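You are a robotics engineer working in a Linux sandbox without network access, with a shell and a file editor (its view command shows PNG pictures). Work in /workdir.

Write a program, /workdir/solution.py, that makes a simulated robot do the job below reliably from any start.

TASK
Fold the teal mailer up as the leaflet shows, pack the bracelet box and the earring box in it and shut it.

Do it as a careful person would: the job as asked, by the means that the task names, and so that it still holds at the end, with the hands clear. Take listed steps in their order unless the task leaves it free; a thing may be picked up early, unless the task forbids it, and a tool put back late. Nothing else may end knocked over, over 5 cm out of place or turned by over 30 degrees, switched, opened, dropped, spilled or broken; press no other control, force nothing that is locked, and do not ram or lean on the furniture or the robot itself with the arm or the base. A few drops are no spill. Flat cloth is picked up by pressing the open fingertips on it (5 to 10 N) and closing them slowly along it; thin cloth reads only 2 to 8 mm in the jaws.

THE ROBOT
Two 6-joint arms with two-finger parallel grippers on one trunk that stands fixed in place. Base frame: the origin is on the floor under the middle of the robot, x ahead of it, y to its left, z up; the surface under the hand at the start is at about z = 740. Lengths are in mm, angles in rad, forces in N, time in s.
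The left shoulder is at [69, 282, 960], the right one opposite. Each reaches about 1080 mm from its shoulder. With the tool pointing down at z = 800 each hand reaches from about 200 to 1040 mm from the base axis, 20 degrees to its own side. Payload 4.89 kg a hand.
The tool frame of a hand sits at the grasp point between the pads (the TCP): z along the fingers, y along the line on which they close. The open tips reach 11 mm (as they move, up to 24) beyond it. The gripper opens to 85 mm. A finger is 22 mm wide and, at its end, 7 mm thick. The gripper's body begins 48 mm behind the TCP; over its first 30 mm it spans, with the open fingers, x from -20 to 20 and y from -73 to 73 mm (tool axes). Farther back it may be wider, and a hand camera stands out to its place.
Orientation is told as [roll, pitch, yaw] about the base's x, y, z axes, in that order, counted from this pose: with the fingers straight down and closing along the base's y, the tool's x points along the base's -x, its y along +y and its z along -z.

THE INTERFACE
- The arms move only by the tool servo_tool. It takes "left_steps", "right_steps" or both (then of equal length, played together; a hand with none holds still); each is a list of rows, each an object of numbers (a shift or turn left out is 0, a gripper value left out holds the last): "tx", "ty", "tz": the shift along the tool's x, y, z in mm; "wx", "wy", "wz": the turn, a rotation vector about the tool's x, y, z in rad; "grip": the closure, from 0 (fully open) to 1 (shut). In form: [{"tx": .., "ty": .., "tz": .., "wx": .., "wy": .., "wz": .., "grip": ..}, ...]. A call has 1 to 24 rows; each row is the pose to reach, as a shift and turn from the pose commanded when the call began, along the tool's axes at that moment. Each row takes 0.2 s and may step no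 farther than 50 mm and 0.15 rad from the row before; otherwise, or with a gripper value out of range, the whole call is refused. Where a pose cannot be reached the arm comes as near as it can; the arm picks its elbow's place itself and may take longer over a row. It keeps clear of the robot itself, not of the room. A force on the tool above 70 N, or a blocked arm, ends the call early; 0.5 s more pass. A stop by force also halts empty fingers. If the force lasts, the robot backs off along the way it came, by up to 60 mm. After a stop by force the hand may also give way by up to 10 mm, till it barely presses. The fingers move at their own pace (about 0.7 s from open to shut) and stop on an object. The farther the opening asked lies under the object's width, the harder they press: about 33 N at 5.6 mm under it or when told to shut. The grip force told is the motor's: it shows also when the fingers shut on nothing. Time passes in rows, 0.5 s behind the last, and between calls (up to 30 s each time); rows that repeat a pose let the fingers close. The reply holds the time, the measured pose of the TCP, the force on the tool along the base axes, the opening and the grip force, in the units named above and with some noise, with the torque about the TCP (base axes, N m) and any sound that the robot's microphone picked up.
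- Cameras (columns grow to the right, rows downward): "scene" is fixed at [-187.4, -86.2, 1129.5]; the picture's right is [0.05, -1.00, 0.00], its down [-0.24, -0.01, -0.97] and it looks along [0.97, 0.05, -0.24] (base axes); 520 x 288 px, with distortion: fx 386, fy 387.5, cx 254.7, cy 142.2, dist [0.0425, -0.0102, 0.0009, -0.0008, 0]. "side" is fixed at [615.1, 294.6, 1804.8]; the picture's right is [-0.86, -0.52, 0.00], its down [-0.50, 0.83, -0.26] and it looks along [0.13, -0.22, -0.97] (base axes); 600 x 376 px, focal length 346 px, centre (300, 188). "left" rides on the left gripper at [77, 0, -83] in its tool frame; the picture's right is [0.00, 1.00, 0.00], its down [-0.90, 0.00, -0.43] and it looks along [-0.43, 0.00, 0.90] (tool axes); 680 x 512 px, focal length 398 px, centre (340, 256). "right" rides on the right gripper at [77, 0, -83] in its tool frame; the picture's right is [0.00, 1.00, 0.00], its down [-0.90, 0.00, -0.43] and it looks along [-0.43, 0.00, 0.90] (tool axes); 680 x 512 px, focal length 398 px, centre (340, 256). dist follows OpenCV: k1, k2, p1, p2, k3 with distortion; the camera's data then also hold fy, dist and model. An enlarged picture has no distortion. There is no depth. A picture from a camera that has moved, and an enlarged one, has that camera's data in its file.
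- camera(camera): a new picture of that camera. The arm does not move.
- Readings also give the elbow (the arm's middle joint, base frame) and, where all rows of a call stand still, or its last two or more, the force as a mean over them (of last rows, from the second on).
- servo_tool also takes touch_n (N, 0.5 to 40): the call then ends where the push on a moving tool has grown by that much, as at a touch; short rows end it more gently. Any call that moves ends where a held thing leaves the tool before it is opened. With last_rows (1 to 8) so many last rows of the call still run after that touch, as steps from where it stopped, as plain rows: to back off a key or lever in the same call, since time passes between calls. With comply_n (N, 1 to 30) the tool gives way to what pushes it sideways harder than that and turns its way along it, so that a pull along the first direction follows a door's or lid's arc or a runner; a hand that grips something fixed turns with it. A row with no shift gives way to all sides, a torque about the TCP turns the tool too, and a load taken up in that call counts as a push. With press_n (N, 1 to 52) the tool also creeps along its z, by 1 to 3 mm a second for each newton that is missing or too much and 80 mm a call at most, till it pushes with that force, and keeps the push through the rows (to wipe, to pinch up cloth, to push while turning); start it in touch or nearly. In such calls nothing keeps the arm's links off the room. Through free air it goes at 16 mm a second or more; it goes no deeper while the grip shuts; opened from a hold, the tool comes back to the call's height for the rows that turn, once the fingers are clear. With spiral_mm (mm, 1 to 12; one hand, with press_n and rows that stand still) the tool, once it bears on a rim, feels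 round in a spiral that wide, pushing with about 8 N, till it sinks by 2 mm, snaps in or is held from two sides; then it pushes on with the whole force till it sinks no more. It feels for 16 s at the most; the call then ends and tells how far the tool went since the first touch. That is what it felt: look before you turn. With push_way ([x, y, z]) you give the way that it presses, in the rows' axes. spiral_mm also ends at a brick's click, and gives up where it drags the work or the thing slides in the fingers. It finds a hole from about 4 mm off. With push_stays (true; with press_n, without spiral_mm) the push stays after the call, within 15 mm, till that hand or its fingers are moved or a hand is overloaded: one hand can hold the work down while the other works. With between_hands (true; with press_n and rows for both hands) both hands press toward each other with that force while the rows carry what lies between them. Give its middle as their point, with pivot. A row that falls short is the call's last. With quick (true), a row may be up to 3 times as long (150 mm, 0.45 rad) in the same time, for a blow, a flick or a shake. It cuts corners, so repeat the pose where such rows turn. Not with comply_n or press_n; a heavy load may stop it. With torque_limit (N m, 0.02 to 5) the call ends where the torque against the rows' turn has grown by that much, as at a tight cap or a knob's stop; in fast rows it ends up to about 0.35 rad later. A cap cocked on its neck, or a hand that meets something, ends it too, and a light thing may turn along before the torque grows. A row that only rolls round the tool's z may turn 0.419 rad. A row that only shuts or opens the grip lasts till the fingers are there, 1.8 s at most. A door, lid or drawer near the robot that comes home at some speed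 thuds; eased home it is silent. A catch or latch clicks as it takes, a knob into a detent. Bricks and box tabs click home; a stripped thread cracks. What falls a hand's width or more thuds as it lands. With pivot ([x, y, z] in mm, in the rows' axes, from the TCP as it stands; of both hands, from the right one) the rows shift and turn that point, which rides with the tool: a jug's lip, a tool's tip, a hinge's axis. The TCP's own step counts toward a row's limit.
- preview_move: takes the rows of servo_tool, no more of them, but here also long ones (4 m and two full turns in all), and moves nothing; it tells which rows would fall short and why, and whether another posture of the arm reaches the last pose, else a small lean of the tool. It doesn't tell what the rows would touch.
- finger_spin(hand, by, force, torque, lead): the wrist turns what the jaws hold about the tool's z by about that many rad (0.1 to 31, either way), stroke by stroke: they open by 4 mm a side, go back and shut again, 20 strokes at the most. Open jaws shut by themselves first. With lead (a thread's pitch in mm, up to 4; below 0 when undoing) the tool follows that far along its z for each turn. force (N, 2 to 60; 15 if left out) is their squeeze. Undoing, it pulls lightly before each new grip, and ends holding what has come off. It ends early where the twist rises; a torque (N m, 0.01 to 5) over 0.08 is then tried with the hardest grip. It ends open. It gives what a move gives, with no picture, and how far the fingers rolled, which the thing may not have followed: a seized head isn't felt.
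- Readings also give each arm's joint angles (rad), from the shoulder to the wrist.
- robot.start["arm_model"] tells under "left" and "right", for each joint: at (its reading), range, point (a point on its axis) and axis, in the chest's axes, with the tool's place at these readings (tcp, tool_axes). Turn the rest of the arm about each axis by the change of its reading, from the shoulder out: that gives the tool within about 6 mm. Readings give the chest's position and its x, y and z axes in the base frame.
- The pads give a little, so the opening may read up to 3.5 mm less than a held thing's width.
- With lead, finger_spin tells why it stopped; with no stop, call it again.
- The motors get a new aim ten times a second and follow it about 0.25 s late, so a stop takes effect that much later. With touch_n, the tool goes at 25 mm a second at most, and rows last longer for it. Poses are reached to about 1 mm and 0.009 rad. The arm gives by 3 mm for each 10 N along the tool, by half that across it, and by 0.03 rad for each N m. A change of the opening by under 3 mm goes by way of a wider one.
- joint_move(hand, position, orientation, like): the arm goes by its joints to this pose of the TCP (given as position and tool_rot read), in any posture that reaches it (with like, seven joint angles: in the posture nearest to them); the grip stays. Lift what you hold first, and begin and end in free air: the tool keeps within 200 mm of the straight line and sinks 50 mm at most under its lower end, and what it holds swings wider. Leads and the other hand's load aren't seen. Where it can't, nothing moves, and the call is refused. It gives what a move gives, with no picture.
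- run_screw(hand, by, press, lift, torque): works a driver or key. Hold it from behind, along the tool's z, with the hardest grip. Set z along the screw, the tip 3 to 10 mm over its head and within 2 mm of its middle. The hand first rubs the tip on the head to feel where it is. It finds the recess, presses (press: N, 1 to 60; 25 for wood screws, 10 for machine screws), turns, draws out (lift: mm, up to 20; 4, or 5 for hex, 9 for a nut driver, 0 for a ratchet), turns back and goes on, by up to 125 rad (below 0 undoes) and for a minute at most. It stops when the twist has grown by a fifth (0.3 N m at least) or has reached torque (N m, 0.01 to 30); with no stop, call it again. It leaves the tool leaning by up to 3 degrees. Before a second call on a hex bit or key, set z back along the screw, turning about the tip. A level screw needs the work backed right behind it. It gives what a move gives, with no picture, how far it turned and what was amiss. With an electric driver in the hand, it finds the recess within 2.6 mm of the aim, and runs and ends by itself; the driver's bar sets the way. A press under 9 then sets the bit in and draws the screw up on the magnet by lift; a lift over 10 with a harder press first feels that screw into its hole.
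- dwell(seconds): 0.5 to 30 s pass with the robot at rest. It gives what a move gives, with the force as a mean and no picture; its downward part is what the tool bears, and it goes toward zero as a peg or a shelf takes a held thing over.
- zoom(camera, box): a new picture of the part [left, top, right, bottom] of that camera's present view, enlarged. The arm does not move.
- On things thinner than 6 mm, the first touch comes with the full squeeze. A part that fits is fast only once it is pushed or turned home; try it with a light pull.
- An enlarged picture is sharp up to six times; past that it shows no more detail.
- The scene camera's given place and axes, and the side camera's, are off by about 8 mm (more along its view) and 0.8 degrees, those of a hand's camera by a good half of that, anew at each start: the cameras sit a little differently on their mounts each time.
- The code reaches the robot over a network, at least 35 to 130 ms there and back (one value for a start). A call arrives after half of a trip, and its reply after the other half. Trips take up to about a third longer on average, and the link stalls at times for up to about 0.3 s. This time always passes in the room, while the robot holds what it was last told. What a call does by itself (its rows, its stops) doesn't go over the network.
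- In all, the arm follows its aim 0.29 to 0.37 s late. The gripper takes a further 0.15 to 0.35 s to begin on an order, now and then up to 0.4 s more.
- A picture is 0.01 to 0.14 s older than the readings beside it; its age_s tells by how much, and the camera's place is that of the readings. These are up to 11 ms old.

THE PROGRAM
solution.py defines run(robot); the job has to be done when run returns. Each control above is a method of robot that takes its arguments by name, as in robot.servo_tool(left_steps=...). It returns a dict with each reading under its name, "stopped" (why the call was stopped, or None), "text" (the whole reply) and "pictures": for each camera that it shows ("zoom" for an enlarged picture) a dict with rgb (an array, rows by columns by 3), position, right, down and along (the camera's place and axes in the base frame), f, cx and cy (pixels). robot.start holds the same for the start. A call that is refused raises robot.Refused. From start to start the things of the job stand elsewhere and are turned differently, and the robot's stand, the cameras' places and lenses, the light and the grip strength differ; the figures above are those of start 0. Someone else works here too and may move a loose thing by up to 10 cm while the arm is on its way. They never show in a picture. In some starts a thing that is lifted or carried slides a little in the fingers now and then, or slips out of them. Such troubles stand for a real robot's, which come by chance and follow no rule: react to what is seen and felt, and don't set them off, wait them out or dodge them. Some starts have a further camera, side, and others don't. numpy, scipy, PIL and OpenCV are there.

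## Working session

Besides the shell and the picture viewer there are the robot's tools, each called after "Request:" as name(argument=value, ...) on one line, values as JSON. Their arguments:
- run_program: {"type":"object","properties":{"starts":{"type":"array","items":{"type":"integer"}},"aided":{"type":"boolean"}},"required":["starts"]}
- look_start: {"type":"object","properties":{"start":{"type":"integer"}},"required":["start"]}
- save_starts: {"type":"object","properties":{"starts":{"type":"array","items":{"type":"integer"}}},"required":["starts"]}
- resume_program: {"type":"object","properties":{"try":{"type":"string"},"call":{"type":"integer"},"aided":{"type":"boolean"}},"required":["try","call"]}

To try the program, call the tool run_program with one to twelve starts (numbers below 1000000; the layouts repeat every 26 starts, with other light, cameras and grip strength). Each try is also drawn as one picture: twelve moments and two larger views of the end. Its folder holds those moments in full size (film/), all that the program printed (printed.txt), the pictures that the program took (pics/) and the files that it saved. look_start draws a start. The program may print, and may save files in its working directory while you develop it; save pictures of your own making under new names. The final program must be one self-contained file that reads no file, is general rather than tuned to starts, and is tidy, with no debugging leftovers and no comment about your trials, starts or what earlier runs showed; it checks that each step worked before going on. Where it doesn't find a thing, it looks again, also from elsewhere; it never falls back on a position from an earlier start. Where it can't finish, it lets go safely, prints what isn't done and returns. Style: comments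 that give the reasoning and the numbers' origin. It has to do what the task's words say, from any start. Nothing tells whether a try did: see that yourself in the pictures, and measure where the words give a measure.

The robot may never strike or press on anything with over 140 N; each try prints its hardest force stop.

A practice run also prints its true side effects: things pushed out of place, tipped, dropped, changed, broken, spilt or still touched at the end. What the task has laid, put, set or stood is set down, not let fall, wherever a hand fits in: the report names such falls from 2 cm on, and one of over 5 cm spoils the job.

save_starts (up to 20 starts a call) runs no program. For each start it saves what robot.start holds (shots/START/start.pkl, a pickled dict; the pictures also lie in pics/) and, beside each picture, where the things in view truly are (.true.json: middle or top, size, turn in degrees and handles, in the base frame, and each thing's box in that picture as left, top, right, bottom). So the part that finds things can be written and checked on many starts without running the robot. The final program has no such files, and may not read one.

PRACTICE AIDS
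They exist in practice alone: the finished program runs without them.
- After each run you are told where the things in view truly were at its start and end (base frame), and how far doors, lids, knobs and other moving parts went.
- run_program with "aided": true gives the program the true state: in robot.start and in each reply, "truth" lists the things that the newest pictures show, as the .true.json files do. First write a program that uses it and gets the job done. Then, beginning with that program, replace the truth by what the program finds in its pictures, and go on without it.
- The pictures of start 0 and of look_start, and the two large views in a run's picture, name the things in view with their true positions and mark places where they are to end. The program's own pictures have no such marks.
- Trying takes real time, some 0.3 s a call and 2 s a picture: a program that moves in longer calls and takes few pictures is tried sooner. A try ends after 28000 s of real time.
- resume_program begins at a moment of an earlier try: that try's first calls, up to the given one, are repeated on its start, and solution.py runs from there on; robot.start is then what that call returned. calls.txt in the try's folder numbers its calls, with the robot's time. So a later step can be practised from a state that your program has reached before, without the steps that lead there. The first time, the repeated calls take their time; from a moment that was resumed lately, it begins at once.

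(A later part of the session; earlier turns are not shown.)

```bash
cd /workdir && cat src/d_seeing.py src/d_site.py src/e_fold.py
```

```text
# ----------------------------------------------------------------------------
# Keeping track of the mailer.
# ----------------------------------------------------------------------------
SURVEY_HEIGHT = 345         # the fingertips pass over the leaflet, which is 265 tall


class Eyes:
    def __init__(self, robot, hands):
        self.robot, self.hands = robot, hands
        self.errors = {hand: np.zeros(8) for hand in HANDS}
        self.mailer, self.angles, self.views = None, {}, []

    def view(self, camera):
        picture = self.robot.camera(camera=camera)['pictures'][camera]
        return View(picture, camera, self.errors.get(camera, np.zeros(8)))

    def hover(self, middle, height, bearing, lean):
        """Brings both hands high over a point of the desk; at bearing 0 they look ahead."""
        paths = {}
        for hand, arm in self.hands.arms.items():
            tip = middle + (-120, -200 * SIDE[hand], height)
            out = (tip - arm.base) * (1, 1, 0)
            tip += unit(out) * np.clip(np.linalg.norm(out), 450, 800) - out
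            paths[hand] = [spot(tip, (-lean, 0), SIDE[hand] * bearing - 180)]
        self.hands.go(np.eye(4), paths, rest=1)

    def look_round(self, middle):
        """Each hand looks outward, ahead and inward."""
        views = []
        for bearing, lean in ((-60, 0), (10, 24), (110, 0)):
            self.hover(middle, SURVEY_HEIGHT, bearing, lean)
            views += [self.view(hand) for hand in HANDS]
        return views

    def survey(self):
        """Finds the blank, and by its outline learns how the cameras really sit."""
        blank, teal = search_blank([View(p) for p in self.robot.start['pictures'].values()])
        self.hands.go(np.eye(4), {h: [at_height(self.hands.spot(h), DESK + SURVEY_HEIGHT)] for h in HANDS})
        for elsewhere in (0, -300, 300, 0):
            middle = apply(blank, MIDDLE) if teal > 0.2 else np.array([650, elsewhere, DESK])
            views = self.look_round(middle)
            blank, teal = search_blank(views)
            if np.linalg.norm(apply(blank, MIDDLE) - middle) < 80:
                errors = dict(self.errors)
                blank, _, fits = fit_outline(views, blank, {}, (30, 20, 10, 5, 3, 3), errors)
                if fits > 0.8:
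                    self.mailer, self.errors = blank, errors
                    return views
        raise Failed('the flat mailer was not found')

    def expect(self, angles):
        self.angles.update(angles)

    def look(self, hands=HANDS, expected=None):
        """Measures the mailer anew; the result is how far its floor's corners have moved."""
        self.views, before = [self.view(hand) for hand in hands], self.mailer
        expected = before if expected is None else expected
        fits = [fit_outline(self.views, expected, self.angles, (16, 10, 6, 4, 3))]
        if fits[0][2] < 0.6:
            others = guesses(self.views, expected, self.angles) if self.angles else [search_blank(self.views)[0]]
            fits += [fit_outline(self.views, T, self.angles, (30, 20, 16, 10, 6, 4, 3)) for T in others]
        self.mailer, self.angles, self.fits = max(fits, key=lambda fit: fit[2])
        return np.linalg.norm(apply(self.mailer, BLANK[0]) - apply(before, BLANK[0]), axis=1).max()


# ----------------------------------------------------------------------------
# The work place: the desk's front edge and what stands on the desk.
# ----------------------------------------------------------------------------
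TRAY_FLOOR, TRAY_X, TRAY_Y = 4.0, 62.5, 107.5
LEAFLET_X, LEAFLET_TALL, LEAFLET_SLOPE = 210.0, 305.0, 60.0
RIM_POINTS = np.concatenate([edge_points(outline, 20)[0] for outline in BLANK] + BLANK)
MIDDLE = np.array([0, 55.0, 0])             # the blank sweeps least when it turns about here
FINGERS = [(0.40, 0.56), (0.60, 0.56), (0.63, 0.73), (0.72, 0.75), (1, 1),
           (0, 1), (0.28, 0.75), (0.37, 0.73)]      # the shut fingers in a hand's picture


class Site:
    def __init__(self, views, blank):
        layers, weights = [], []
        for view in views:
            clear = np.ones(view.rgb.shape[:2], np.float32)
            cv2.fillPoly(clear, [np.int32(np.multiply(FINGERS, clear.shape[::-1]))], 0)
            pixels = view.pixels(MAP)
            layers.append(view.at(pixels, cv2.blur(view.rgb, (3, 3))))
            weights.append(ndimage.distance_transform_edt(view.at(pixels, clear) > 0.99))
        # The pictures differ in brightness, so each fades out toward its border.
        self.seen = sum(weights) > 0
        self.rgb = sum(w[..., None] * rgb for w, rgb in zip(weights, layers)) / (sum(weights)[..., None] + 1e-6)
        self.middle = apply(blank, MIDDLE)
        self.covered = ndimage.binary_dilation(drawn(BLANK, blank, MAP), iterations=2)
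        self.inward, self.edge = self.find_edge(blank)
        self.on_desk = self.seen & ~self.covered & (self.inside(MAP) > 10)
        self.leaflet = self.find_leaflet()
        self.tray = self.find_tray()
        green, blue, _ = tints(self.rgb)
        things = ndimage.binary_opening(self.on_desk & (blue > 0) & (green < 0), iterations=2) * 1.0
        things += drawn([rectangle(-TRAY_X, TRAY_X, -TRAY_Y, TRAY_Y)], self.tray, MAP)
        things += drawn([rectangle(-LEAFLET_X, LEAFLET_X, 0, 200)], self.leaflet, MAP)
        self.free = CELL * (ndimage.distance_transform_edt(things == 0) - ndimage.distance_transform_edt(things))

    def inside(self, points):
        """How far points lie inside the desk's front edge."""
        return points @ self.inward - self.edge

    def room(self, points):
        """How far points lie from the things on the desk."""
        cells = (points - MAP[0, 0])[..., :2] / CELL
        return ndimage.map_coordinates(self.free, np.moveaxis(cells, -1, 0), order=1, mode='nearest')

    def off_leaflet(self, balls):
        """The gap between an arm's balls and the sloping leaflet."""
        p = apply(inverse(self.leaflet @ pose(turn(X, LEAFLET_SLOPE))), balls)
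        nearest = p.clip((-LEAFLET_X, 0, 0), (LEAFLET_X, LEAFLET_TALL, 0))
        return (np.linalg.norm(p - nearest, axis=-1) - Arm.RADII).min(-1)

    def find_edge(self, blank):
        """The longest straight step from dark floor to bright wood on the robot's side of the blank."""
        green, blue, _ = tints(self.rgb)
        wooden = ndimage.binary_erosion((green + blue < -0.25) & (self.rgb[..., 0] > 50), iterations=2)
        level = np.where(wooden, np.log(self.rgb[..., 0] + 6), np.nan)
        corners, best = apply(blank, RIM_POINTS), (0,)
        for bearing in np.arange(-80, 80, 0.5):
            inward = turn(Z, bearing) @ X
            depths = (corners @ inward).min() + np.arange(-300, 60, CELL)
            lines = (self.middle + (depths - self.middle @ inward)[:, None, None] * inward
                     + np.arange(-400, 400, 10)[:, None] * np.cross(Z, inward))
            cells = np.moveaxis((lines - MAP[0, 0])[..., :2] / CELL, -1, 0)
            values = ndimage.map_coordinates(level, cells, order=1, cval=np.nan)
            score = np.nan_to_num(values[2:] - values[:-2]).clip(-0.2, 0.2).mean(1) / 0.2
            best = max(best, (score.max(), bearing, depths[1 + score.argmax()]))
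        self.q = [best[0]]
        if best[0] < 0.35:
            raise Failed("the desk's edge was not found")
        return turn(Z, best[1]) @ X, best[2]

    def find_leaflet(self):
        """The middle of the leaflet's foot: white with teal drawings, and wood before it."""
        green, blue, _ = tints(self.rgb)
        wood = self.on_desk & (green + blue < -0.25)
        paper = self.on_desk * (0.5 + 1.5 * is_teal(self.rgb) - 4.5 * wood - 2.0 * (blue > 0.15))
        facing = np.degrees(np.arctan2(self.inward[1], self.inward[0])) - 90
        leaflet, area = search(MAP, [(paper, [rectangle(-LEAFLET_X, LEAFLET_X, 0, 80)]),
                                     (2.0 * wood, [rectangle(-LEAFLET_X - 40, LEAFLET_X + 40, -30, 80)])],
                               facing + np.arange(-45, 46, 3))
        self.q.append(area)
        return leaflet

    def find_tray(self):
        """The tray's rim is much darker than the wood round it."""
        level = np.log(self.rgb[..., 0] + 6)
        wood = ndimage.percentile_filter(level[::4, ::4], 75, 13).repeat(4, 0).repeat(4, 1)
        darker = wood[:len(MAP_X), :len(MAP_Y)] - level
        dark = self.on_desk * np.where(tints(self.rgb)[0] < -0.1, ((darker - 0.35) / 0.25).clip(-1, 1), -1)

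        def grown(by):
            return [rectangle(-TRAY_X - by, TRAY_X + by, -TRAY_Y - by, TRAY_Y + by)]

        tray, area = search(MAP, [(-dark, grown(20)), (2 * dark, grown(0)), (-dark, grown(-30))], range(0, 180, 4))
        self.q.append(area)
        return tray


# ----------------------------------------------------------------------------
# Folding. A crease keeps only about 0.58 of its bend beyond the first 12
# degrees, and some 8 degrees more when it is held for a few seconds. So a flap
# that has to stand at a right angle by itself is first bent nearly double.
# The blank weighs 0.5 N and a crease takes up to 4 N, so one hand always holds
# the card down while the other bends it.
# ----------------------------------------------------------------------------
CREASE_N = 4
HOLD_N, EDGE_N = 45, 16     # card slides on the desk at a third of the hold
OUTWARD = {'left': -180, 'right': 0}        # camera bearings that face away from the box
CLEAR = 95                  # fingertips at this height pass over the walls
VANTAGE = {hand: spot((125 * s, -65, 180), (14 * s, -14), 45 * s - 90) for hand, s in SIDE.items()}


def on_back(panel, point, angles, lean=(0, 0), camera=-90):
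    """The spot that touches the outside of a panel at a point of the flat blank."""
    T = fold(angles)[panel]
    return touching(apply(T, (*point, 0)), -T[:3, 2], lean, camera)


class Worker:
    """Moves the hands in the mailer's frame."""

    def __init__(self, hands, eyes):
        self.hands, self.eyes = hands, eyes

    def go(self, hand, *path, **options):
        return self.hands.go(self.eyes.mailer, {hand: path}, **options)

    def loaded(self, hand, s, push):
        return self.hands.loaded(self.eyes.mailer, hand, s, push)

    def here(self, hand):
        return self.hands.spot(hand, self.eyes.mailer)

    def felt(self, hand):
        return self.eyes.mailer[:3, :3].T @ self.hands.force(hand)

    def over(self, hand, goal, height=CLEAR):
        """A path up to a height, across, and down to the goal."""
        here = self.here(hand)
        return [at_height(here, max(height, here[2])), at_height(goal, max(height, goal[2])), goal]

    def look(self, hands=HANDS):
        """From above the front corners, the cameras see the foot of two walls each."""
        paths = {h: self.over(h, VANTAGE[h], max(CLEAR, self.here(h)[2])) for h in hands}
        self.hands.go(self.eyes.mailer, paths, rest=1)
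        self.eyes.look(hands)


class Folder(Worker):
    def press(self, hand, point, lean=None, camera=None, height=CLEAR, brace=(0, 0), top=CARD):
        """Pins the card to the desk. brace is the direction in which the hand leans against
        a push that is to come."""
        lean = (22 * SIDE[hand], 0) if lean is None else lean
        camera = OUTWARD[hand] if camera is None else camera
        down = touching(np.r_[point, top - 1], Z, lean, camera)
        push = np.r_[np.multiply(brace, EDGE_N / 2), -HOLD_N]
        self.go(hand, *self.over(hand, moved(down, 6 * Z), height),
                (down, 6), (self.loaded(hand, down, -0.7 * HOLD_N * Z), 7))
        for _ in range(3):
            missing = push + self.felt(hand)
            if np.linalg.norm(missing) < 4:
                return
            self.go(hand, self.loaded(hand, self.here(hand), 0.9 * missing), rest=1)

    def hold(self, hand, point, **how):
        """Looks, pins the card, and makes sure that it was not moved in between."""
        for _ in range(3):
            self.look()
            self.press(hand, point, **how)
            if self.eyes.look([OTHER[hand]]) < 6:
                return
        raise Failed('the mailer would not lie still')

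    def lift_edge(self, hand, crease, outward, length, camera):
        """Lifts a flap that lies flat: the side of the fingertips is pushed against its
        cut edge, toward the crease, and takes it up by friction. Let go at 42 degrees, it
        stays at about 20. The result is a path on which a finger then raises it to 65."""
        def edge(a, force):
            along = outward * cos(a) + Z * sin(a)
            p = crease + length * along + (MID * sin(a) + PAD_WIDE / 2) * outward
            lift = CREASE_N * (Z * cos(a) - outward * sin(a)) * (a > 0)
            return self.loaded(hand, spot(p, camera=camera), lift - force * along)

        beside = moved(edge(0, 0), 4 * outward)
        for _ in range(4):
            self.go(hand, (beside, SLOW), (edge(0, 0), 4), (edge(0, 0.8 * EDGE_N), 4), rest=1)
            for _ in range(4):
                missing = EDGE_N - self.felt(hand) @ outward
                if missing < 3:
                    break
                self.go(hand, self.loaded(hand, self.here(hand), -missing * outward), rest=1)
            off = (self.here(hand) - edge(0, EDGE_N))[:3]
            self.go(hand, *[moved(edge(a, EDGE_N), off) for a in steps(0, 42, 6)], pace=EASY)
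            lifted = self.felt(hand) @ outward > CREASE_N / 2
            self.go(hand, at_height(beside, 0.6 * length), pace=EASY)
            if lifted:
                return [crease + outward * length * r + z * Z
                        for r, z in ((1.05, 3), (0.93, 3), (0.76, 26), (0.42, 40))]
        raise Failed('a flap would not come up from the desk')

    def crush(self, hand, push, way):
        """Bends a long wall on from where its ears meet the side panels, and lets it set."""
        for force in (14, 22, 28, 34, 38):
            self.go(hand, (self.loaded(hand, self.here(hand), force * unit(way) + self.felt(hand)), 5), rest=1)
            if self.hands.tip(hand, self.eyes.mailer)[2] < push(152)[2]:
                break
        self.go(hand, self.here(hand), rest=14)

    def front_wall(self):
        x = 35
        ready = spot((x, FRONT_Y - 17, 10))
        self.hold('left', (-40, 32), brace=(0, -1))
        self.go('right', *self.over('right', ready, 30))
        rise = self.lift_edge('right', np.array([x, -HALF_Y, 0]), -Y, 62.5, -90)
        self.go('right', *[spot(p - PAD_WIDE / 2 * Y) for p in rise], pace=12)

        def push(a):
            lean = np.interp(a, (80, 135), (0, 12))
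            return on_back('front wall', (x, -HALF_Y - 48), {'front wall': a}, (lean, -lean))

        self.go('right', *[push(a) for a in steps(75, 140, 13)], pace=EASY)
        self.crush('right', push, (0, 0.3, -1))
        self.go('right', *[push(a) for a in steps(160, 70, 15)], pace=EASY)
        self.eyes.expect({'front wall': 86, 'left front ear': -18, 'right front ear': -18})

    def back_wall(self):
        x = 25
        ready = spot((x, END_Y + 17, 10))
        self.hold('left', (-35, 200), lean=(-22, -25), camera=-150, brace=(0, 1), height=120)
        self.go('right', spot((130, 60, 140)), spot((90, 300, 60)), ready)
        rise = self.lift_edge('right', np.array([x, TUCK_Y, 0]), Y, END_Y - TUCK_Y, -90)
        around = [spot(p - 35 * Y, camera=0, opening=70) for p in rise]
        self.go('right', at_height(around[0], 50), *[(s, 12) for s in around])
        self.go('right', (spot((x, TUCK_Y, 28), camera=0), 6), rest=1)
        self.press('left', (-150, 0))

        def carry(a):
            r = TUCK_Y - HALF_Y
            return spot((x, HALF_Y + r * cos(a), 28 + r * sin(a)), camera=0)

        def push(a):
            return on_back('back wall', (-30, HALF_Y + 48), {'back wall': a}, (-25, 10), -180)

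        self.go('right', *[carry(a) for a in steps(0, 138, 7)])
        self.go('left', *self.over('left', moved(push(136), 10 * Z), 125), (push(140), SLOW))
        self.crush('left', push, (0, -0.25, -1))
        self.press('left', (-150, 0), height=125)
        self.go('right', *[carry(a) for a in steps(138, 86, 9)])
        self.go('right', moved(carry(86), opening=40), moved(carry(86), 50 * Z, opening=40))
        self.eyes.expect({'back wall': 88, 'left back ear': -18, 'right back ear': -18, 'lid': -3, 'tuck flap': 7})

    def ears(self, hand):
        s, wall = SIDE[hand], 86
        for end, e in (('front', -1), ('back', 1)):
            def push(a):
                angles = {f'{end} wall': wall, f'{hand} {end} ear': a}
                lean = (s * 45, e * np.interp(a, (-30, 60, 170), (14, 4, -14)))
                return on_back(f'{hand} {end} ear', (s * (EAR_X + 42), e * (HALF_Y + 15)),
                               angles, lean)

            start = push(-32)
            self.go(hand, *self.over(hand, moved(start, (s * 35, 0, 0)), 30), start)
            self.go(hand, *[push(a) for a in steps(-32, 163, 14)], pace=EASY, rest=9)
            self.go(hand, *[push(a) for a in steps(163, 70, 24)], moved(push(70), (s * 50, 0, 0)))
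            self.eyes.expect({f'{hand} {end} ear': 86})

    def square_walls(self, hand):
        """Folding the ears has pushed the long walls out by some 7 degrees, and friction in
        the creases keeps them there. Pushed in again, they stay nearly upright."""
        x, lean = 45 * SIDE[hand], (20 * SIDE[hand], 0)
        front = [spot((x, y, 50), lean) for y in (-105, -HALF_Y - 9, -95)]
        back = [spot((x, y, 215), lean) for y in (150, 35, 100)]
        self.go(hand, *self.over(hand, front[0]), (front[1], SLOW), (front[2], EASY),
                spot((4 * x, -40, 150), lean), spot((4 * x, 60, 265), lean), at_height(back[0], 265),
                back[0], (back[1], EASY), (back[2], EASY), at_height(back[2], 265),
                spot((5 * x, 0, 265), lean))

    def side_up(self, hand):
        s = SIDE[hand]
        ready = spot((s * (EDGE_X + 17), 0, 10), camera=OUTWARD[hand])
        self.go(hand, *self.over(hand, ready, 30))
        rise = self.lift_edge(hand, s * (INNER_X - 2) * X, s * X, EDGE_X - INNER_X + 2, OUTWARD[hand])
        self.go(hand, *[spot(p + PAD_WIDE / 2 * s * X, camera=OUTWARD[hand]) for p in rise], pace=12)

        def push(a, r):
            return touching(np.array([s * (HALF_X + MID + r * cos(a)), 0, r * sin(a)]),
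                            unit((s, 0, -1)), (s * 45, 0))

        self.go(hand, (at_height(ready, 40), EASY), moved(push(6, 150), 15 * Z), push(6, 140))
        self.go(hand, *[push(a, r) for a, r in ((7.5, 104), (25, 107), (45, 111), (65, 114), (90, 116), (42, 112), (40, 83), (55, 84), (70, 86), (86, 87))],
                pace=EASY)

    def roll_over(self, hand):
        s = SIDE[hand]

        def astride(x, z, lean, opening):
            """(x, z) is the pad's corner of the fingertip that is farther in."""
            middle = np.array([s * (x + opening / 2 * cos(lean)), 0, z - opening / 2 * sin(lean)])
            return spot(middle, (s * lean, 0), -90, opening)

        wall = HALF_X + MID
        self.go(hand, *[astride(*p) for p in ((104, 85, 30, 0), (92, 84, 25, 0), (92, 84, 25, 32), (80, 76, 20, 32), (72, 62, 15, 32),
                                             (70, 48, 8, 32), (69, 31, 0, 32))], pace=SLOW)
        self.go(hand, *[astride(wall - w, 31, 0, w) for w in (24, 24, 16, 16, 9)], rest=1)
        self.go(hand, (astride(wall - 9, 21, 0, 9), 4), rest=1)
        self.go(hand, moved(self.here(hand), opening=24), at_height(moved(self.here(hand), opening=24), CLEAR))
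        self.eyes.expect({f'{hand} outer wall': 90, f'{hand} wall top': 84, f'{hand} inner wall': 96})

    def wing(self, hand):
        s = SIDE[hand]

        def push(a, lid):
            lean = (s * 55, np.interp(a, (0, 60, 170), (5, 0, -16)))
            return on_back(f'{hand} lid wing', (s * (WING_X + 38), LID_Y + 48),
                           {'back wall': 86, 'lid': lid, f'{hand} lid wing': a}, lean)

        start = push(0, -20)
        self.go(hand, spot((s * 190, 0, 110), (s * 40, 0)), moved(start, (s * 55, 0, 0)), start)
        self.go(hand, *[push(a, 9 * cos(a)) for a in steps(-12, 170, 14)], push(174, -13), pace=EASY, rest=12)
        self.go(hand, *[push(a, 0) for a in steps(174, 60, 23)], moved(push(60, 0), (s * 50, 0, 0)))
        self.eyes.expect({f'{hand} lid wing': 98})

    def tuck(self, hand):
        x, camera = 25 * SIDE[hand], OUTWARD[hand]

        def pinch(lid, tuck, opening=0, d=30):
            T = fold({'back wall': 86, 'lid': lid, 'tuck flap': tuck})['tuck flap']
            return spot(apply(T, (x, TUCK_Y + d, MID)), (0, 4 - lid - tuck), camera, opening)

        self.go(hand, *self.over(hand, pinch(-3, 7, 70), 265))
        self.go(hand, pinch(-3, 7, 70, 43), pinch(-3, 7))
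        self.go(hand, *[pinch(-42 * k, 7 + 93 * k) for k in steps(0, 1, 0.1)], rest=8)
        self.go(hand, *[pinch(-42 + 25 * k, 100 - 45 * k) for k in steps(0, 1, 0.2)])
        self.go(hand, pinch(-17, 55, 30, 36), pinch(-17, 55, 30, 90), spot((5 * x, -40, 250), camera=camera))
        self.eyes.expect({'lid': -15, 'tuck flap': 55})

    def shut(self, hand):
        x, opening = 5 * SIDE[hand], 50

        def guide(lid, tuck, lean, d=36):
            """The front finger's pad corner lies on the tuck, d from its crease."""
            T = fold({'back wall': 86, 'lid': lid, 'tuck flap': tuck})['tuck flap']
            R = tool_axes((0, -lean), 0)
            p = apply(T, (x, TUCK_Y + d, 0))
            back = np.array([0, cos(lean), sin(lean)])
            p = p - T[:3, 2] * max(0, PAD_THICK * -back @ T[:3, 2])
            return spot(p + opening / 2 * back, (0, -lean), OUTWARD[hand], opening)

        start = guide(-30, 60, 0)
        self.go(hand, *self.over(hand, start, 270))
        for p in ((-10, 72, 0), (10, 80, 0), (30, 88, 5), (45, 100, 15), (58, 110, 22), (68, 108, 26), (77, 104, 30)):
            self.go(hand, guide(*p), pace=EASY)

        def press(lid, lean, opening, d=70):
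            """The back finger's pad corner lies on the lid, d from its crease."""
            p = apply(fold({'back wall': 86, 'lid': lid})['lid'], (x, LID_Y + d, 0))
            return spot(p - opening / 2 * np.array([0, cos(lean), sin(lean)]), (0, -lean), OUTWARD[hand], opening)

        for p in ((80, 14, 62), (88, 3, 62), (98, -10, 62, 80)):
            self.go(hand, press(*p), pace=SLOW)
        self.go(hand, self.here(hand), rest=15)
        self.go(hand, moved(self.here(hand), 60 * Z))
        self.eyes.expect({'lid': 90, 'tuck flap': 90, 'left lid wing': 92, 'right lid wing': 92})
```

```bash
cd /workdir && cat src/f_place.py src/g_pack.py dev/t1.py dev/devkit.py dev/run.py dev/mk.py
```

```text
# ----------------------------------------------------------------------------
# Laying the blank where both arms can work on it, with its lid away from the
# robot. Pressed fingertips slip on the card, so it is caged instead: one hand
# stands in a notch of its outline and the other in a notch opposite.
# ----------------------------------------------------------------------------
# The outermost spots of the folding: where both arms get to these, they get to all.
OUTERMOST = {hand: [spot((s * 245, 0, 5), camera=OUTWARD[hand]), spot((s * 265, 0, 15), (s * 45, 0)),
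                    spot((s * 160, 98, 14), (s * 45, 14)), spot((s * 160, -98, 14), (s * 45, -14)),
                    spot((s * 180, 100, 102), (s * 55, 5)), spot((s * 50, 60, 115), (s * 55, -16)),
                    spot((s * 85, 0, 60)), VANTAGE[hand]] for hand, s in SIDE.items()}
OUTERMOST['left'] += [spot((-35, 200, 120), (-22, -25), -150)]
OUTERMOST['right'] += [spot((25, END_Y + 17, 10)), spot((25, 75, 270), camera=0),
                       spot((5, 150, 270), camera=0), spot((25, 125, 170), (0, -55), 0)]
# Where shut fingertips fit into the notches on the right, and the way out of each.
NOTCHES = {'front': ((162.9, -69.7), (1, -1)), 'back': ((162.9, 69.7), (1, 1)),
           'lid': ((119.5, 128.9), (2.6, 0.8))}
CAGES = [((s, a), (-s, b)) for s in (-1, 1) for a, b in (
    ('front', 'back'), ('back', 'front'), ('front', 'lid'), ('lid', 'front'), ('lid', 'lid'))]
ENOUGH = 35                 # mm of margin beyond which more is no better


def in_notch(side, end, camera, play):
    point, outward = np.multiply(NOTCHES[end], (side, 1))
    return spot(np.r_[point + play * outward, 0], camera=camera)


def level_poses(middles, yaws):
    """The poses of a blank whose MIDDLE lies at these places."""
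    return np.array([flat_pose(*p[:2], yaw, DESK) @ pose(p=-MIDDLE) for p, yaw in zip(middles, yaws)])


def spread_out(poses, points):
    return np.asarray(points, float) @ poses[:, :3, :3].transpose(0, 2, 1) + poses[:, None, :3, 3]


def shortfall(margins):
    """A cost that grows steeply as margins get small."""
    return (np.clip(1 - np.array(margins) / ENOUGH, 0, None) ** 3).sum(0)


class Placer(Worker):
    def __init__(self, hands, eyes, site):
        super().__init__(hands, eyes)
        self.site = site

    def margins(self, poses):
        """The room to spare, in mm, for folding the blank at each pose."""
        site = self.site
        margins = [site.inside(spread_out(poses, np.r_[BLANK[0], [(-160, 0, 0)]])).min(1) - 5,
                   site.room(spread_out(poses, RIM_POINTS)).min(1) + 5]
        for hand, arm in self.hands.arms.items():
            tools = poses[:, None] @ np.array([tool_pose(s) for s in OUTERMOST[hand]])
            margins += [arm.margin(tools).min(1) + 10, site.off_leaflet(arm.balls(tools)).min(1),
                        site.room(spread_out(poses, [s[:3] for s in OUTERMOST[hand] if s[2] < 30])).min(1) - 15]
        return np.array(margins)

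    def work_place(self):
        middle, yaw = apply(self.eyes.mailer, MIDDLE), -90
        for pitch in (40, 8):
            grid = np.mgrid[-6:7, -6:7, -4:5].reshape(3, -1).T * pitch
            middles, yaws = middle + grid, yaw + grid[:, 2] / 5
            margins = self.margins(level_poses(middles, yaws))
            way = np.linalg.norm((middles - apply(self.eyes.mailer, MIDDLE))[:, :2], axis=1)
            best = np.argmin(shortfall(margins) + (way / 1000) ** 2 + ((yaws + 90) / 80) ** 2)
            middle, yaw = middles[best], yaws[best]
        if margins[:, best].min() < 0:
            raise Failed('there is no room on the desk where both arms reach the mailer')
        return middle, yaw

    def route(self, middle, yaw):
        """Poses on a bowed line to the work place, which keep the blank off the other things."""
        start, first = apply(self.eyes.mailer, MIDDLE), yaw_of(self.eyes.mailer)
        part, routes = np.linspace(0, 1, 41), []
        for bow in np.mgrid[-120:121:20, -120:121:20, :1].reshape(3, -1).T:
            middles = start + np.outer(part, middle - start) + np.outer(sin(180 * part), bow)
            poses = level_poses(middles, first + wrap(yaw - first) * sin(90 * part) ** 2)
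            margins = [self.site.room(spread_out(poses, RIM_POINTS)).min(1) * 2,
                       self.site.inside(spread_out(poses, BLANK[0])).min(1) - 20]
            routes.append((shortfall(margins).mean() + bow @ bow / 500 ** 2, poses))
        return min(routes, key=lambda route: route[0])[1]

    def best_cage(self, route):
        """The notches for the two hands that get farthest along a route, and how far."""
        ranked = []
        for notches in CAGES:
            cage = {hand: (*notch, 180 * round((40 * SIDE[hand] - 180 - yaw_of(route[0])
                                                - wrap(yaw_of(route[-1]) - yaw_of(route[0])) / 3) / 180))
                    for hand, notch in zip(HANDS, notches)}
            tools = {hand: route @ tool_pose(in_notch(*cage[hand], 7)) for hand in HANDS}
            uncrossed = tools['left'][:, 1, 3] - tools['right'][:, 1, 3] + 80
            margins = [self.hands.apart(tools) - 40, uncrossed]
            for hand, arm in self.hands.arms.items():
                margins += [arm.margin(tools[hand]) - 18, self.site.inside(tools[hand][:, :3, 3]) - 10,
                            self.site.off_leaflet(arm.balls(tools[hand])) - 10]
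            least = np.minimum.accumulate(np.min(margins, 0))
            count = (least > 0).sum()
            ranked.append(((count, -sum(end == 'lid' for _, end in notches), least[count - 1]), cage))
        (count, *_), cage = max(ranked, key=lambda entry: entry[0])
        if count < 3:
            raise Failed('the hands cannot get at the mailer to turn it')
        return cage, count

    def stand(self, cage, poses, play, height=0, **options):
        frame = poses[0]
        paths = {hand: [carried(inverse(frame) @ T, at_height(in_notch(*cage[hand], play), height))
                        for T in poses] for hand in HANDS}
        self.hands.go(frame, paths, **options)

    def place(self):
        middle, yaw = self.work_place()
        wanted = min(ENOUGH, self.margins(level_poses([middle], [yaw])).min()) - 12
        for _ in range(8):
            blank = self.eyes.mailer
            if self.margins(blank[None]).min() > wanted and abs(wrap(yaw_of(blank) - yaw)) < 5:
                return
            route = self.route(middle, yaw)
            cage, count = self.best_cage(route)
            self.stand(cage, [blank], 7, 110, rest=1)
            if self.eyes.look() < 10:
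                self.stand(cage, [self.eyes.mailer], 7, 8)
                self.stand(cage, [self.eyes.mailer], 7, pace=4)
                self.stand(cage, [self.eyes.mailer], 1, pace=3)
                self.stand(cage, route[:count], 1, pace=EASY)
                self.eyes.mailer = route[count - 1]
                self.stand(cage, [self.eyes.mailer], 6, pace=3)
                self.stand(cage, [self.eyes.mailer], 6, 60)
            self.eyes.hover(apply(self.eyes.mailer, MIDDLE), 250, 45, 0)
            self.eyes.look()
        raise Failed('the mailer could not be laid where both arms reach it')


# ----------------------------------------------------------------------------
# Packing, with the hand on the tray's side. The two boxes do not fit end to end
# between the lid's wings, so the long one lies at the back and the small one
# before it.
# ----------------------------------------------------------------------------
ITEMS = {'bracelet box': (55.0, 21.0), 'earring box': (25.0, 25.0)}     # half lengths
ITEM_TALL = 19.0


def item_colour(name, rgb):
    """Where a map has the item's colour, and a level that drops at the edge of its top."""
    green, blue, bright = tints(rgb)
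    if name == 'earring box':
        return (green < -0.55) & (blue - green > 0.5) & (bright > 30), rgb[..., 0] - rgb[..., 1]
    # Cream differs too little from wood for a fixed rule, so it is held against the wood.
    dullest, brown = rgb.min(-1), (green + blue < -0.3) & (bright > 45)
    if not brown.any():
        return brown, dullest
    return ((dullest > 1.15 * np.percentile(dullest[brown], 60))
            & (green + blue > np.median((green + blue)[brown]) + 0.15) & (green < 0.15) & (blue < 0.1)), dullest


def find_item(view, name, near, reach, ground):
    """The pose of an item within reach of a point, or None. ground gives its height at a point."""
    a, b = ITEMS[name]

    def grown(by):
        return [rectangle(-a - by, a + by, -b - by, b + by)]

    def top_map(point, half, cell):
        line = np.arange(-half, half + 1, cell)
        grid = np.stack(np.meshgrid(line + point[0], line + point[1], [ground(point) + ITEM_TALL],
                                    indexing='ij'), -1)[:, :, 0]
        return (grid, *item_colour(name, view.at(view.pixels(grid))))

    grid, coloured, _ = top_map(near, reach + a + 20, 3)
    item, area = search(grid, [(2.0 * coloured, grown(0)), (-1.0 * coloured, grown(15))], range(0, 180, 6))
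    if area < 0.4 * 4 * a * b:
        return None
    grid, coloured, level = top_map(item[:3, 3], a + 25, 1)
    level = np.maximum(level, 0.5 * np.median(level[drawn(grown(0), item, grid) > 0]))
    level -= level.min()
    item, _ = search(grid, [(-level, grown(2.5)), (2.1 * level, grown(-0.5)), (-1.1 * level, grown(-3.5))],
                     yaw_of(item) + np.arange(-9, 10, 1.5))
    if coloured[drawn(grown(-2), item, grid) > 0].mean() < 0.75:
        return None
    return flat_pose(*item[:2, 3], yaw_of(item), ground(item[:3, 3]))


def grip(name, lean=0, across=0, skew=0, back=0):
    """A spot round an item, in its frame. For more reach the wrist may lean along the item
    and a little across it, and the hand may stand askew and toward the item's near end."""
    opening = min(FULL_OPEN, 2 * ITEMS[name][1] + 20 + 0.7 * abs(skew))
    height = 4.5 + PAD_WIDE / 2 * abs(sin(lean)) + (opening / 2 - 4) * abs(sin(across))
    return carried(flat_pose(-back, 0, skew), spot((0, 0, height), (-lean, across), 0, opening))


GRIPS = sorted(((lean, across, skew, back) for lean in (0, 10, -10, 20, -20, 30, 40, 48, 55)
                for across in (0, 5, -5, 10, -10) for skew in (0, 10, -10, 20, -20) for back in (0, 20, 38)),
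               key=lambda g: np.abs(g) @ (1, 3, 1.5, 0.6))


class Packer(Worker):
    HAND = 'left'

    def __init__(self, hands, eyes, site):
        super().__init__(hands, eyes)
        self.site, self.arm = site, hands.arms[self.HAND]

    def in_frame(self, item, s):
        """A spot at an item, in the mailer's frame and with a roll that the wrist can make."""
        s = carried(item, s)
        across = self.arm.solve(tool_pose(s))['across']
        middle = np.degrees(np.arctan2(-across[0], across[1])) - 180
        s[5] = middle + wrap(s[5] - middle)
        return carried(inverse(self.eyes.mailer), s)

    def margin(self, s):
        """How well a spot is within reach, and clear of the leaflet and of the standing lid."""
        T = self.eyes.mailer @ np.array([tool_pose(s), tool_pose(moved(s, 50 * Z))])
        balls = self.arm.balls(T)
        p = apply(inverse(self.eyes.mailer), balls)
        off_lid = np.linalg.norm(p - p.clip((-90, 60, 0), (90, 110, 220)), axis=-1) - Arm.RADII
        return min(self.arm.margin(T).min(), self.site.off_leaflet(balls).min(), off_lid.min())

    def choose_grip(self, name, item):
        a, b = ITEMS[name]
        for way in GRIPS:
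            for yaw in range(0, 360, 90 if a == b else 180) if way[3] < a - 10 else ():
                turned = item @ flat_pose(0, 0, yaw)
                if self.margin(self.in_frame(turned, grip(name, *way))) > 8:
                    return turned, way
        raise Failed(f'the {name} is out of reach')
MOCK=dict(start=int(os.environ.get('S',16)));K0=0;K1=99
def run(robot,k0=K0,k1=K1,mark=lambda k:0):
    spy=Spy(robot);H=Hands(spy);E=Eyes(spy,H);spy.eyes=E;f=Folder(H,E);resync(H)
    if k0: E.mailer,E.angles,E.errors=robot.state
    def mk(k): robot.state=E.mailer,E.angles,E.errors;mark(k)
    REC=[];_c=H.call
    def call(rows):
        if E.mailer is not None: REC.append({h:[inverse(E.mailer)@T for T,o in rows.get(h,[(H.told[h],0)]*len(next(iter(rows.values()))))] for h in HANDS})
        return _c(rows)
    H.call=call
    def s2(): f.hold('right',(30,-8));f.ears('left')
    def s3(): f.hold('left',(-30,-8),brace=(1,0));f.ears('right')
    def s4(): f.square_walls('right');f.look(['right']);f.side_up('right')
    def s5(): f.roll_over('right')
    def s6(): f.hold('right',(30,-8),brace=(-1,0));f.side_up('left')
    def s7(): f.roll_over('left')
    def s8(): f.look(['left']);f.wing('left')
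    def s9(): f.hold('left',(-102,-10),top=RIM-4.5);f.wing('right')
    def s10(): f.tuck('right')
    def s11(): f.hold('left',(-102,-10),top=RIM-4.5);f.shut('right');f.look()
    def s0():
        V=E.survey();S=Site(V,E.mailer);log('site',S.inward,S.edge,S.q,S.tray[:2,3],S.leaflet[:2,3]);Placer(H,E,S).place()
    stages([s0,f.front_wall,f.back_wall,s2,s3,s4,s5,s6,s7,s8,s9,s10,s11],k0,k1,mk)
    pickle.dump({h:np.concatenate([r[h] for r in REC]) for h in HANDS},open('rec.pkl','wb'))


# ---- development only ----
import pickle, os, builtins, time, traceback
_T0=time.time()
np.set_printoptions(precision=1,suppress=True,linewidth=220)
_LOG=open('log.txt','w')
def log(*a): _LOG.write(' '.join(map(str,a))+'\n');_LOG.flush()
SH={'front wall':'F','back wall':'B','lid':'lid','tuck flap':'tuck','left front ear':'LFe','right front ear':'RFe','left back ear':'LBe','right back ear':'RBe','left outer wall':'Lo','left wall top':'Lt','left inner wall':'Li','right outer wall':'Ro','right wall top':'Rt','right inner wall':'Ri','left lid wing':'Lw','right lid wing':'Rw'}
def iv(v,n=0): return '('+','.join(f'{x:.{n}f}' for x in v)+')'
def ismock(r): return type(r).__module__=='mock'
class Spy:
    """Wraps the robot: logs each call with what changed in the true state."""
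    def __init__(s,robot):
        s.r=robot;s.start=robot.start;s.Refused=robot.Refused;s.true={};s.shown={};s.note(robot.start);s.M=np.eye(4)
    def note(s,r):
        o=''
        for t in r.get('truth',[]):
            n=t['name'];s.true[n]=t
            if n[12:] in SH:
                if abs(t['now']-s.shown.get(n,0))>1.5: s.shown[n]=t['now'];o+=f" {SH[n[12:]]}={t['now']:.0f}"
            elif n in('teal mailer','bracelet box','earring box'):
                v=np.r_[t['centre'],t['yaw'],t['tilt']]
                if np.abs(v-s.shown.get(n,0)).max()>1.2: s.shown[n]=v;o+=f" {n[:4]}{iv(v)}"
        return o
    def trueM(s):
        t=s.true['teal mailer'];return flat_pose(*t['centre'][:2],t['yaw'],DESK)
    def angle(s,n): return s.true['teal mailer '+n]['now']
    def __getattr__(s,name):
        def f(**k):
            import inspect
            r=getattr(s.r,name)(**k)
            st=[x for x in inspect.stack(0)[1:] if x.function not in('call','go','both','press','f')]
            o=f"[{s.r._n-(not ismock(s.r))}] {st[0].function}"+(f" {r['time']:.1f}s"+('' if ismock(s.r) else f"/{time.time()-_T0:.0f}") if 'time' in r else ' '+name+' '+k.get('camera',''))
            ch=s.note(r);M=s.trueM() if 'teal mailer' in s.true else s.eyes.mailer if hasattr(s.__dict__.get('eyes'),'mailer') and s.eyes.mailer is not None else np.eye(4)
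            for h in HANDS:
                if h+'_steps' in k:
                    R=Rotation.from_euler('xyz',r[h+'_tool_rot']).as_matrix()@np.diag([-1.,1,-1]);w=r[h+'_grip_width']
                    o+=f" {h[0].upper()}{iv(apply(inverse(M)@pose(R,r[h+'_position']),Z*finger_length(w)),1)}"+(f"w{w:.1f}" if w>.6 else '')
                    F=M[:3,:3].T@r.get(h+'_mean force',r[h+'_ft_force'])
                    if np.abs(F).max()>1.3: o+='F'+iv(F)
                elif h+'_ft_force' in r and np.linalg.norm(r[h+'_ft_force'])>3 and not ismock(s.r): o+=f" {h[0]}{np.linalg.norm(r[h+'_ft_force']):.0f}N"
            extra=[l[:150] for l in r['text'].split('\n') if l and not l.startswith(('time','left','right','chest','stops so')) and name not in('camera','zoom')]
            if name!='camera' or ch: log(o+' |'+ch,r.get('mock',''),*extra)
            return r
        return f
class TrueEyes:
    def __init__(s,spy): s.spy=spy;s.look()
    def look(s,*a,**k): s.mailer=s.spy.trueM()
def stages(L,k0,k1,mark,before=lambda:0):
    try:
        for k,s in enumerate(L):
            if k0<=k<=k1: log('--- stage',k);before();s();mark(k+1)
    except Exception as e: log('EXC',repr(e),[f'{x.name}:{x.lineno}' for x in traceback.extract_tb(e.__traceback__)][1:])
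def resync(H):
    for h in HANDS:
        F=H.force(h);T=H.measured(h)
        if H.opening[h]<1: H.opening[h]=0
        if np.linalg.norm(F)>3: H.told[h]=shifted(T,-H.arms[h].give(T)@F);H.guessed.add(h)
        if ismock(H.robot.r): H.told[h]=H.robot.r.cmd[h].copy();H.guessed.discard(h)
_look=Eyes.look
def look(s,hands=HANDS,expected=None):
    exp=dict(s.angles);M0=s.mailer if expected is None else expected;r=_look(s,hands,expected);spy=s.robot;o=''
    T={n:spy.angle(n) for n in s.angles if 'teal mailer '+n in spy.true}
    if 'teal mailer' in spy.true:
        D=inverse(spy.trueM())@s.mailer;o=f'err{iv([*D[:2,3],yaw_of(D)],1)} '+' '.join(f"{SH[n]}={a:.0f}/{T[n]:.0f}" for n,a in s.angles.items() if n in T and abs(a-T[n])>4)
    else: o=iv([*s.mailer[:2,3],yaw_of(s.mailer)],1)+' '+' '.join(f"{SH[n]}={a:.0f}" for n,a in s.angles.items() if abs(a-spy.shown.get(n,0))>2.5);spy.shown.update(s.angles)
    log(f'   look {s.fits:.2f} moved {r:.1f}',o)
    import json
    open('looks.txt','a').write(json.dumps(dict(n=spy.r._n,hands=list(hands),pos=[v.nominal[:3,3].tolist() for v in s.views],M0=M0.tolist(),M=s.mailer.tolist(),exp=exp,got=s.angles,true=T,trueM=spy.trueM().tolist() if 'teal mailer' in spy.true else None,errors={h:e.tolist() for h,e in s.errors.items()}))+'\n')
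    return r
Eyes.look=look
"""run.py script.py [start] [from_stage] : runs src + script in the mock, with checkpoints per stage."""
import sys,os,glob,time,pickle
sys.path.insert(0,'/workdir/dev')
import mock
def source(script):
    return ''.join(open(f).read() for f in sorted(glob.glob('/workdir/src/[a-z]_*.py')))+open('/workdir/dev/devkit.py').read()+open(script).read()
def load(script,folder='/tmp/m'):
    src=source(os.path.abspath(script));os.makedirs(folder,exist_ok=True);os.chdir(folder);open('prog.py','w').write(src)
    sys.path.insert(0,folder);sys.dont_write_bytecode=True
    import prog;return prog
if __name__=='__main__':
    P=load(sys.argv[1]);k0=int(sys.argv[2]) if len(sys.argv)>2 else 0;k1=int(sys.argv[3]) if len(sys.argv)>3 else 99
    r=pickle.load(open(f'ck{k0}.pkl','rb')) if k0 else mock.Robot(**P.MOCK)
    if k0: r.start.update(r.reply())
    t=time.time();t0=r.d.time
    def mark(k): r._f=r.film;pickle.dump(r,open(f'ck{k}.pkl','wb'))
    try: P.run(r,k0,k1,mark)
    except Exception as e:
        import traceback;traceback.print_exc(limit=-3)
    pickle.dump(r,open('last.pkl','wb'))
    print(open('log.txt').read());print(f'{time.time()-t:.0f}s real, sim {t0:.0f}..{r.d.time:.0f}s, peak {r.peak:.0f}N')
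"""mk.py script k0 k1 : writes solution.py for a practice run"""
import sys,glob
s=''.join(open(f).read() for f in sorted(glob.glob('/workdir/src/[a-z]_*.py')))
if len(sys.argv)>1:
    s+=open('/workdir/dev/devkit.py').read()+open(sys.argv[1]).read()
    if len(sys.argv)>2: s=s.replace('K0=0;K1=99',f'K0={sys.argv[2]};K1={sys.argv[3]}')
    if len(sys.argv)>4: s=s.replace('STATE=None','STATE='+repr(open(sys.argv[4],'rb').read()))
open('/workdir/solution.py','w').write(s)
```

```bash
cd /workdir && (S=25 python dev/run.py dev/t1.py 0 0 | tail -50); cat dev/src.py dev/L.sh dev/see.py dev/p2.py
```

```text
--- stage 0
[1] survey 1.2s L(785.4,21.7,345.1)w85.0 R(-102.5,202.3,344.4)w85.0 | 
[2] hover 4.6s L(231.4,74.1,345.4) R(-128.4,249.5,345.5) | 
[5] hover 7.6s L(231.4,74.1,345.4) R(-128.6,249.4,345.3) | 
[8] hover 11.2s L(231.4,74.1,345.4) R(-128.4,249.5,345.5) | 
site [ 0.7 -0.7  0. ] 300.0342384131198 [np.float64(0.9624999999999998), np.float64(61300.0), np.float64(23835.006713867188)] [985. 245.] [ 900. -280.]
[11] stand 16.6s L(170.0,-75.7,110.6) R(-138.3,134.6,110.7) | 
   look 1.00 moved 0.8 err(-0.2,0.2,-0.0) 
[14] stand 18.0s L(169.7,-77.3,8.5) R(-138.0,135.5,8.3) | 
[15] stand 19.2s L(169.5,-77.3,0.3) R(-137.9,135.4,0.1) | 
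[16] stand 21.0s L(163.5,-71.3,0.1) R(-122.4,130.5,-0.0) | 
[17] stand 26.4s L(164.0,-71.3,0.1)F(17,-14,6) R(-121.1,129.0,2.8)F(-18,13,-0) | teal(673,2,742,-168,0) 
[18] stand 29.8s L(167.1,-69.6,0.4) R(-119.5,128.9,0.6) | teal(630,-50,742,-138,0) 
[19] stand 35.2s L(165.8,-75.6,0.4) R(-126.4,133.9,0.5) | teal(628,-51,742,-137,0) 
[20] stand 40.0s L(166.6,-76.5,0.4) R(-126.6,134.0,0.5) |  row 9 (left hand) is out of reach, short by 9 mm: slack 268 roll 180 up 1.00 row 2 (right hand) is out of reach, short by 9 mm: slack 94 roll 182 up 1.00
EXC Failed('a hand could not get to where it was needed') ['s0:1379', 'place:1186', 'stand:1168', 'go:355', 'call:1366', 'call:403']

9s real, sim 0..40s, peak 32N
import glob,sys,pickle,json,time
for _f in sorted(glob.glob('/workdir/src/[a-z]_*.py')): exec(compile(open(_f).read(),_f,'exec'))
np.set_printoptions(precision=1,suppress=True,linewidth=220)
def truth(s):
    T={}
    for f in glob.glob(f'/workdir/shots/{s%26}/pics/*.true.json'):
        for t in json.load(open(f))['things']: T[t['name']]=t
    return T
def start(s): return pickle.load(open(f'/workdir/shots/{s}/start.pkl','rb'))
def pic(f): return dict(json.load(open(f[:-4]+'.json')),rgb=cv2.imread(f)[...,::-1])
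def grid(ims,cols,out='/workdir/dev/a.png'):
    ims=[np.uint8(np.clip(i,0,255))[...,::-1] for i in ims]
    while len(ims)%cols: ims.append(ims[0]*0)
    cv2.imwrite(out,np.vstack([np.hstack(ims[i:i+cols]) for i in range(0,len(ims),cols)]))
def views(d,first=1):
    return [View(pic(f),f.split('_')[-1][:-4]) for f in sorted(glob.glob(d+'/pics/*t.png')) if int(f.split('/')[-1][:3])>=first]
CEN={'front wall':(0,-93),'back wall':(0,93),'lid':(0,184.3),'tuck flap':(0,272)}
for _h,_s in SIDE.items(): CEN.update({f'{_h} {n}':(_s*x,y) for n,(x,y) in {'outer wall':(129.7,0),'wall top':(164.6,0),'inner wall':(198.7,0),'front ear':(122.2,-92),'back ear':(122.2,92),'lid wing':(110.3,185.5)}.items()})
def trueM(s):
    T=truth(s);t=T['teal mailer'];A=[(0,0,0),(0,4,0)];B=[t['centre'][:2],T['teal mailer inside']['top'][:2]]
    for n,c in CEN.items():
        if 'teal mailer '+n in T: A.append((*c,0));B.append(T['teal mailer '+n]['centre'][:2])
    r=least_squares(lambda p:(apply(flat_pose(*p),A)[:,:2]-B).ravel(),[*B[0],t['yaw']],loss='soft_l1');return flat_pose(*r.x,DESK)
def survey(d):
    V=views(d)[:6];M0,q=search_blank(V);er={h:np.zeros(8) for h in HANDS}
    M,a,q2=fit_outline(V,M0,{},(30,20,10,5,3,3),er);return V,M,er,q2
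#!/bin/bash
cd /workdir; date +%T; d=$(ls -d runs/* | tail -1); echo $d; cat $d/log.txt
import sys,pickle,numpy as np
sys.path.insert(0,'/workdir/dev');import mock
r=pickle.load(open('/tmp/m/last.pkl','rb'));t0,t1,n=map(float,sys.argv[1:4])
r.strip(np.linspace(t0,t1,int(n)),**eval('dict('+' '.join(sys.argv[4:])+')'))
from p1 import *
rng=np.random.default_rng(0)
for s in range(26):
    r=O();r.start=start(s);H=Hands(r);E=O();E.mailer=trueM(s);S=site(s);m,y=Placer(H,E,S).work_place();E.mailer=level_poses([m],[y])[0];P=Packer(H,E,S);print(s,end=' ')
    for n in ITEMS:
        t=truth(s)[n];t0=time.time()
        try: T,w=P.choose_grip(n,flat_pose(*t['centre'][:2],t['yaw'],744));print(w,np.int32(P.in_frame(T,grip(n,*w))[[0,1,5]]),end=' ')
        except Failed as e: print(e,end=' ')
    print()
for d in sorted(glob.glob('../runs/022_*')):
    s=int(d.split('start')[1]);V,M,er,q=survey(d);print(s,end=' ')
    for n in ITEMS:
        t=truth(s)[n];c=np.array(t['centre'])
        for v in V:
            p=v.pixels(c)
            if v.shows(p,25) and (p[1]<280 or abs(p[0]-340)>130 and p[1]<380):
                I=find_item(v,n,c+30,130,lambda p:744);print(n[0],None if I is None else np.r_[I[:2,3]-c[:2],wrap(yaw_of(I)-t['yaw'],90)],end=' ')
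    print()
```

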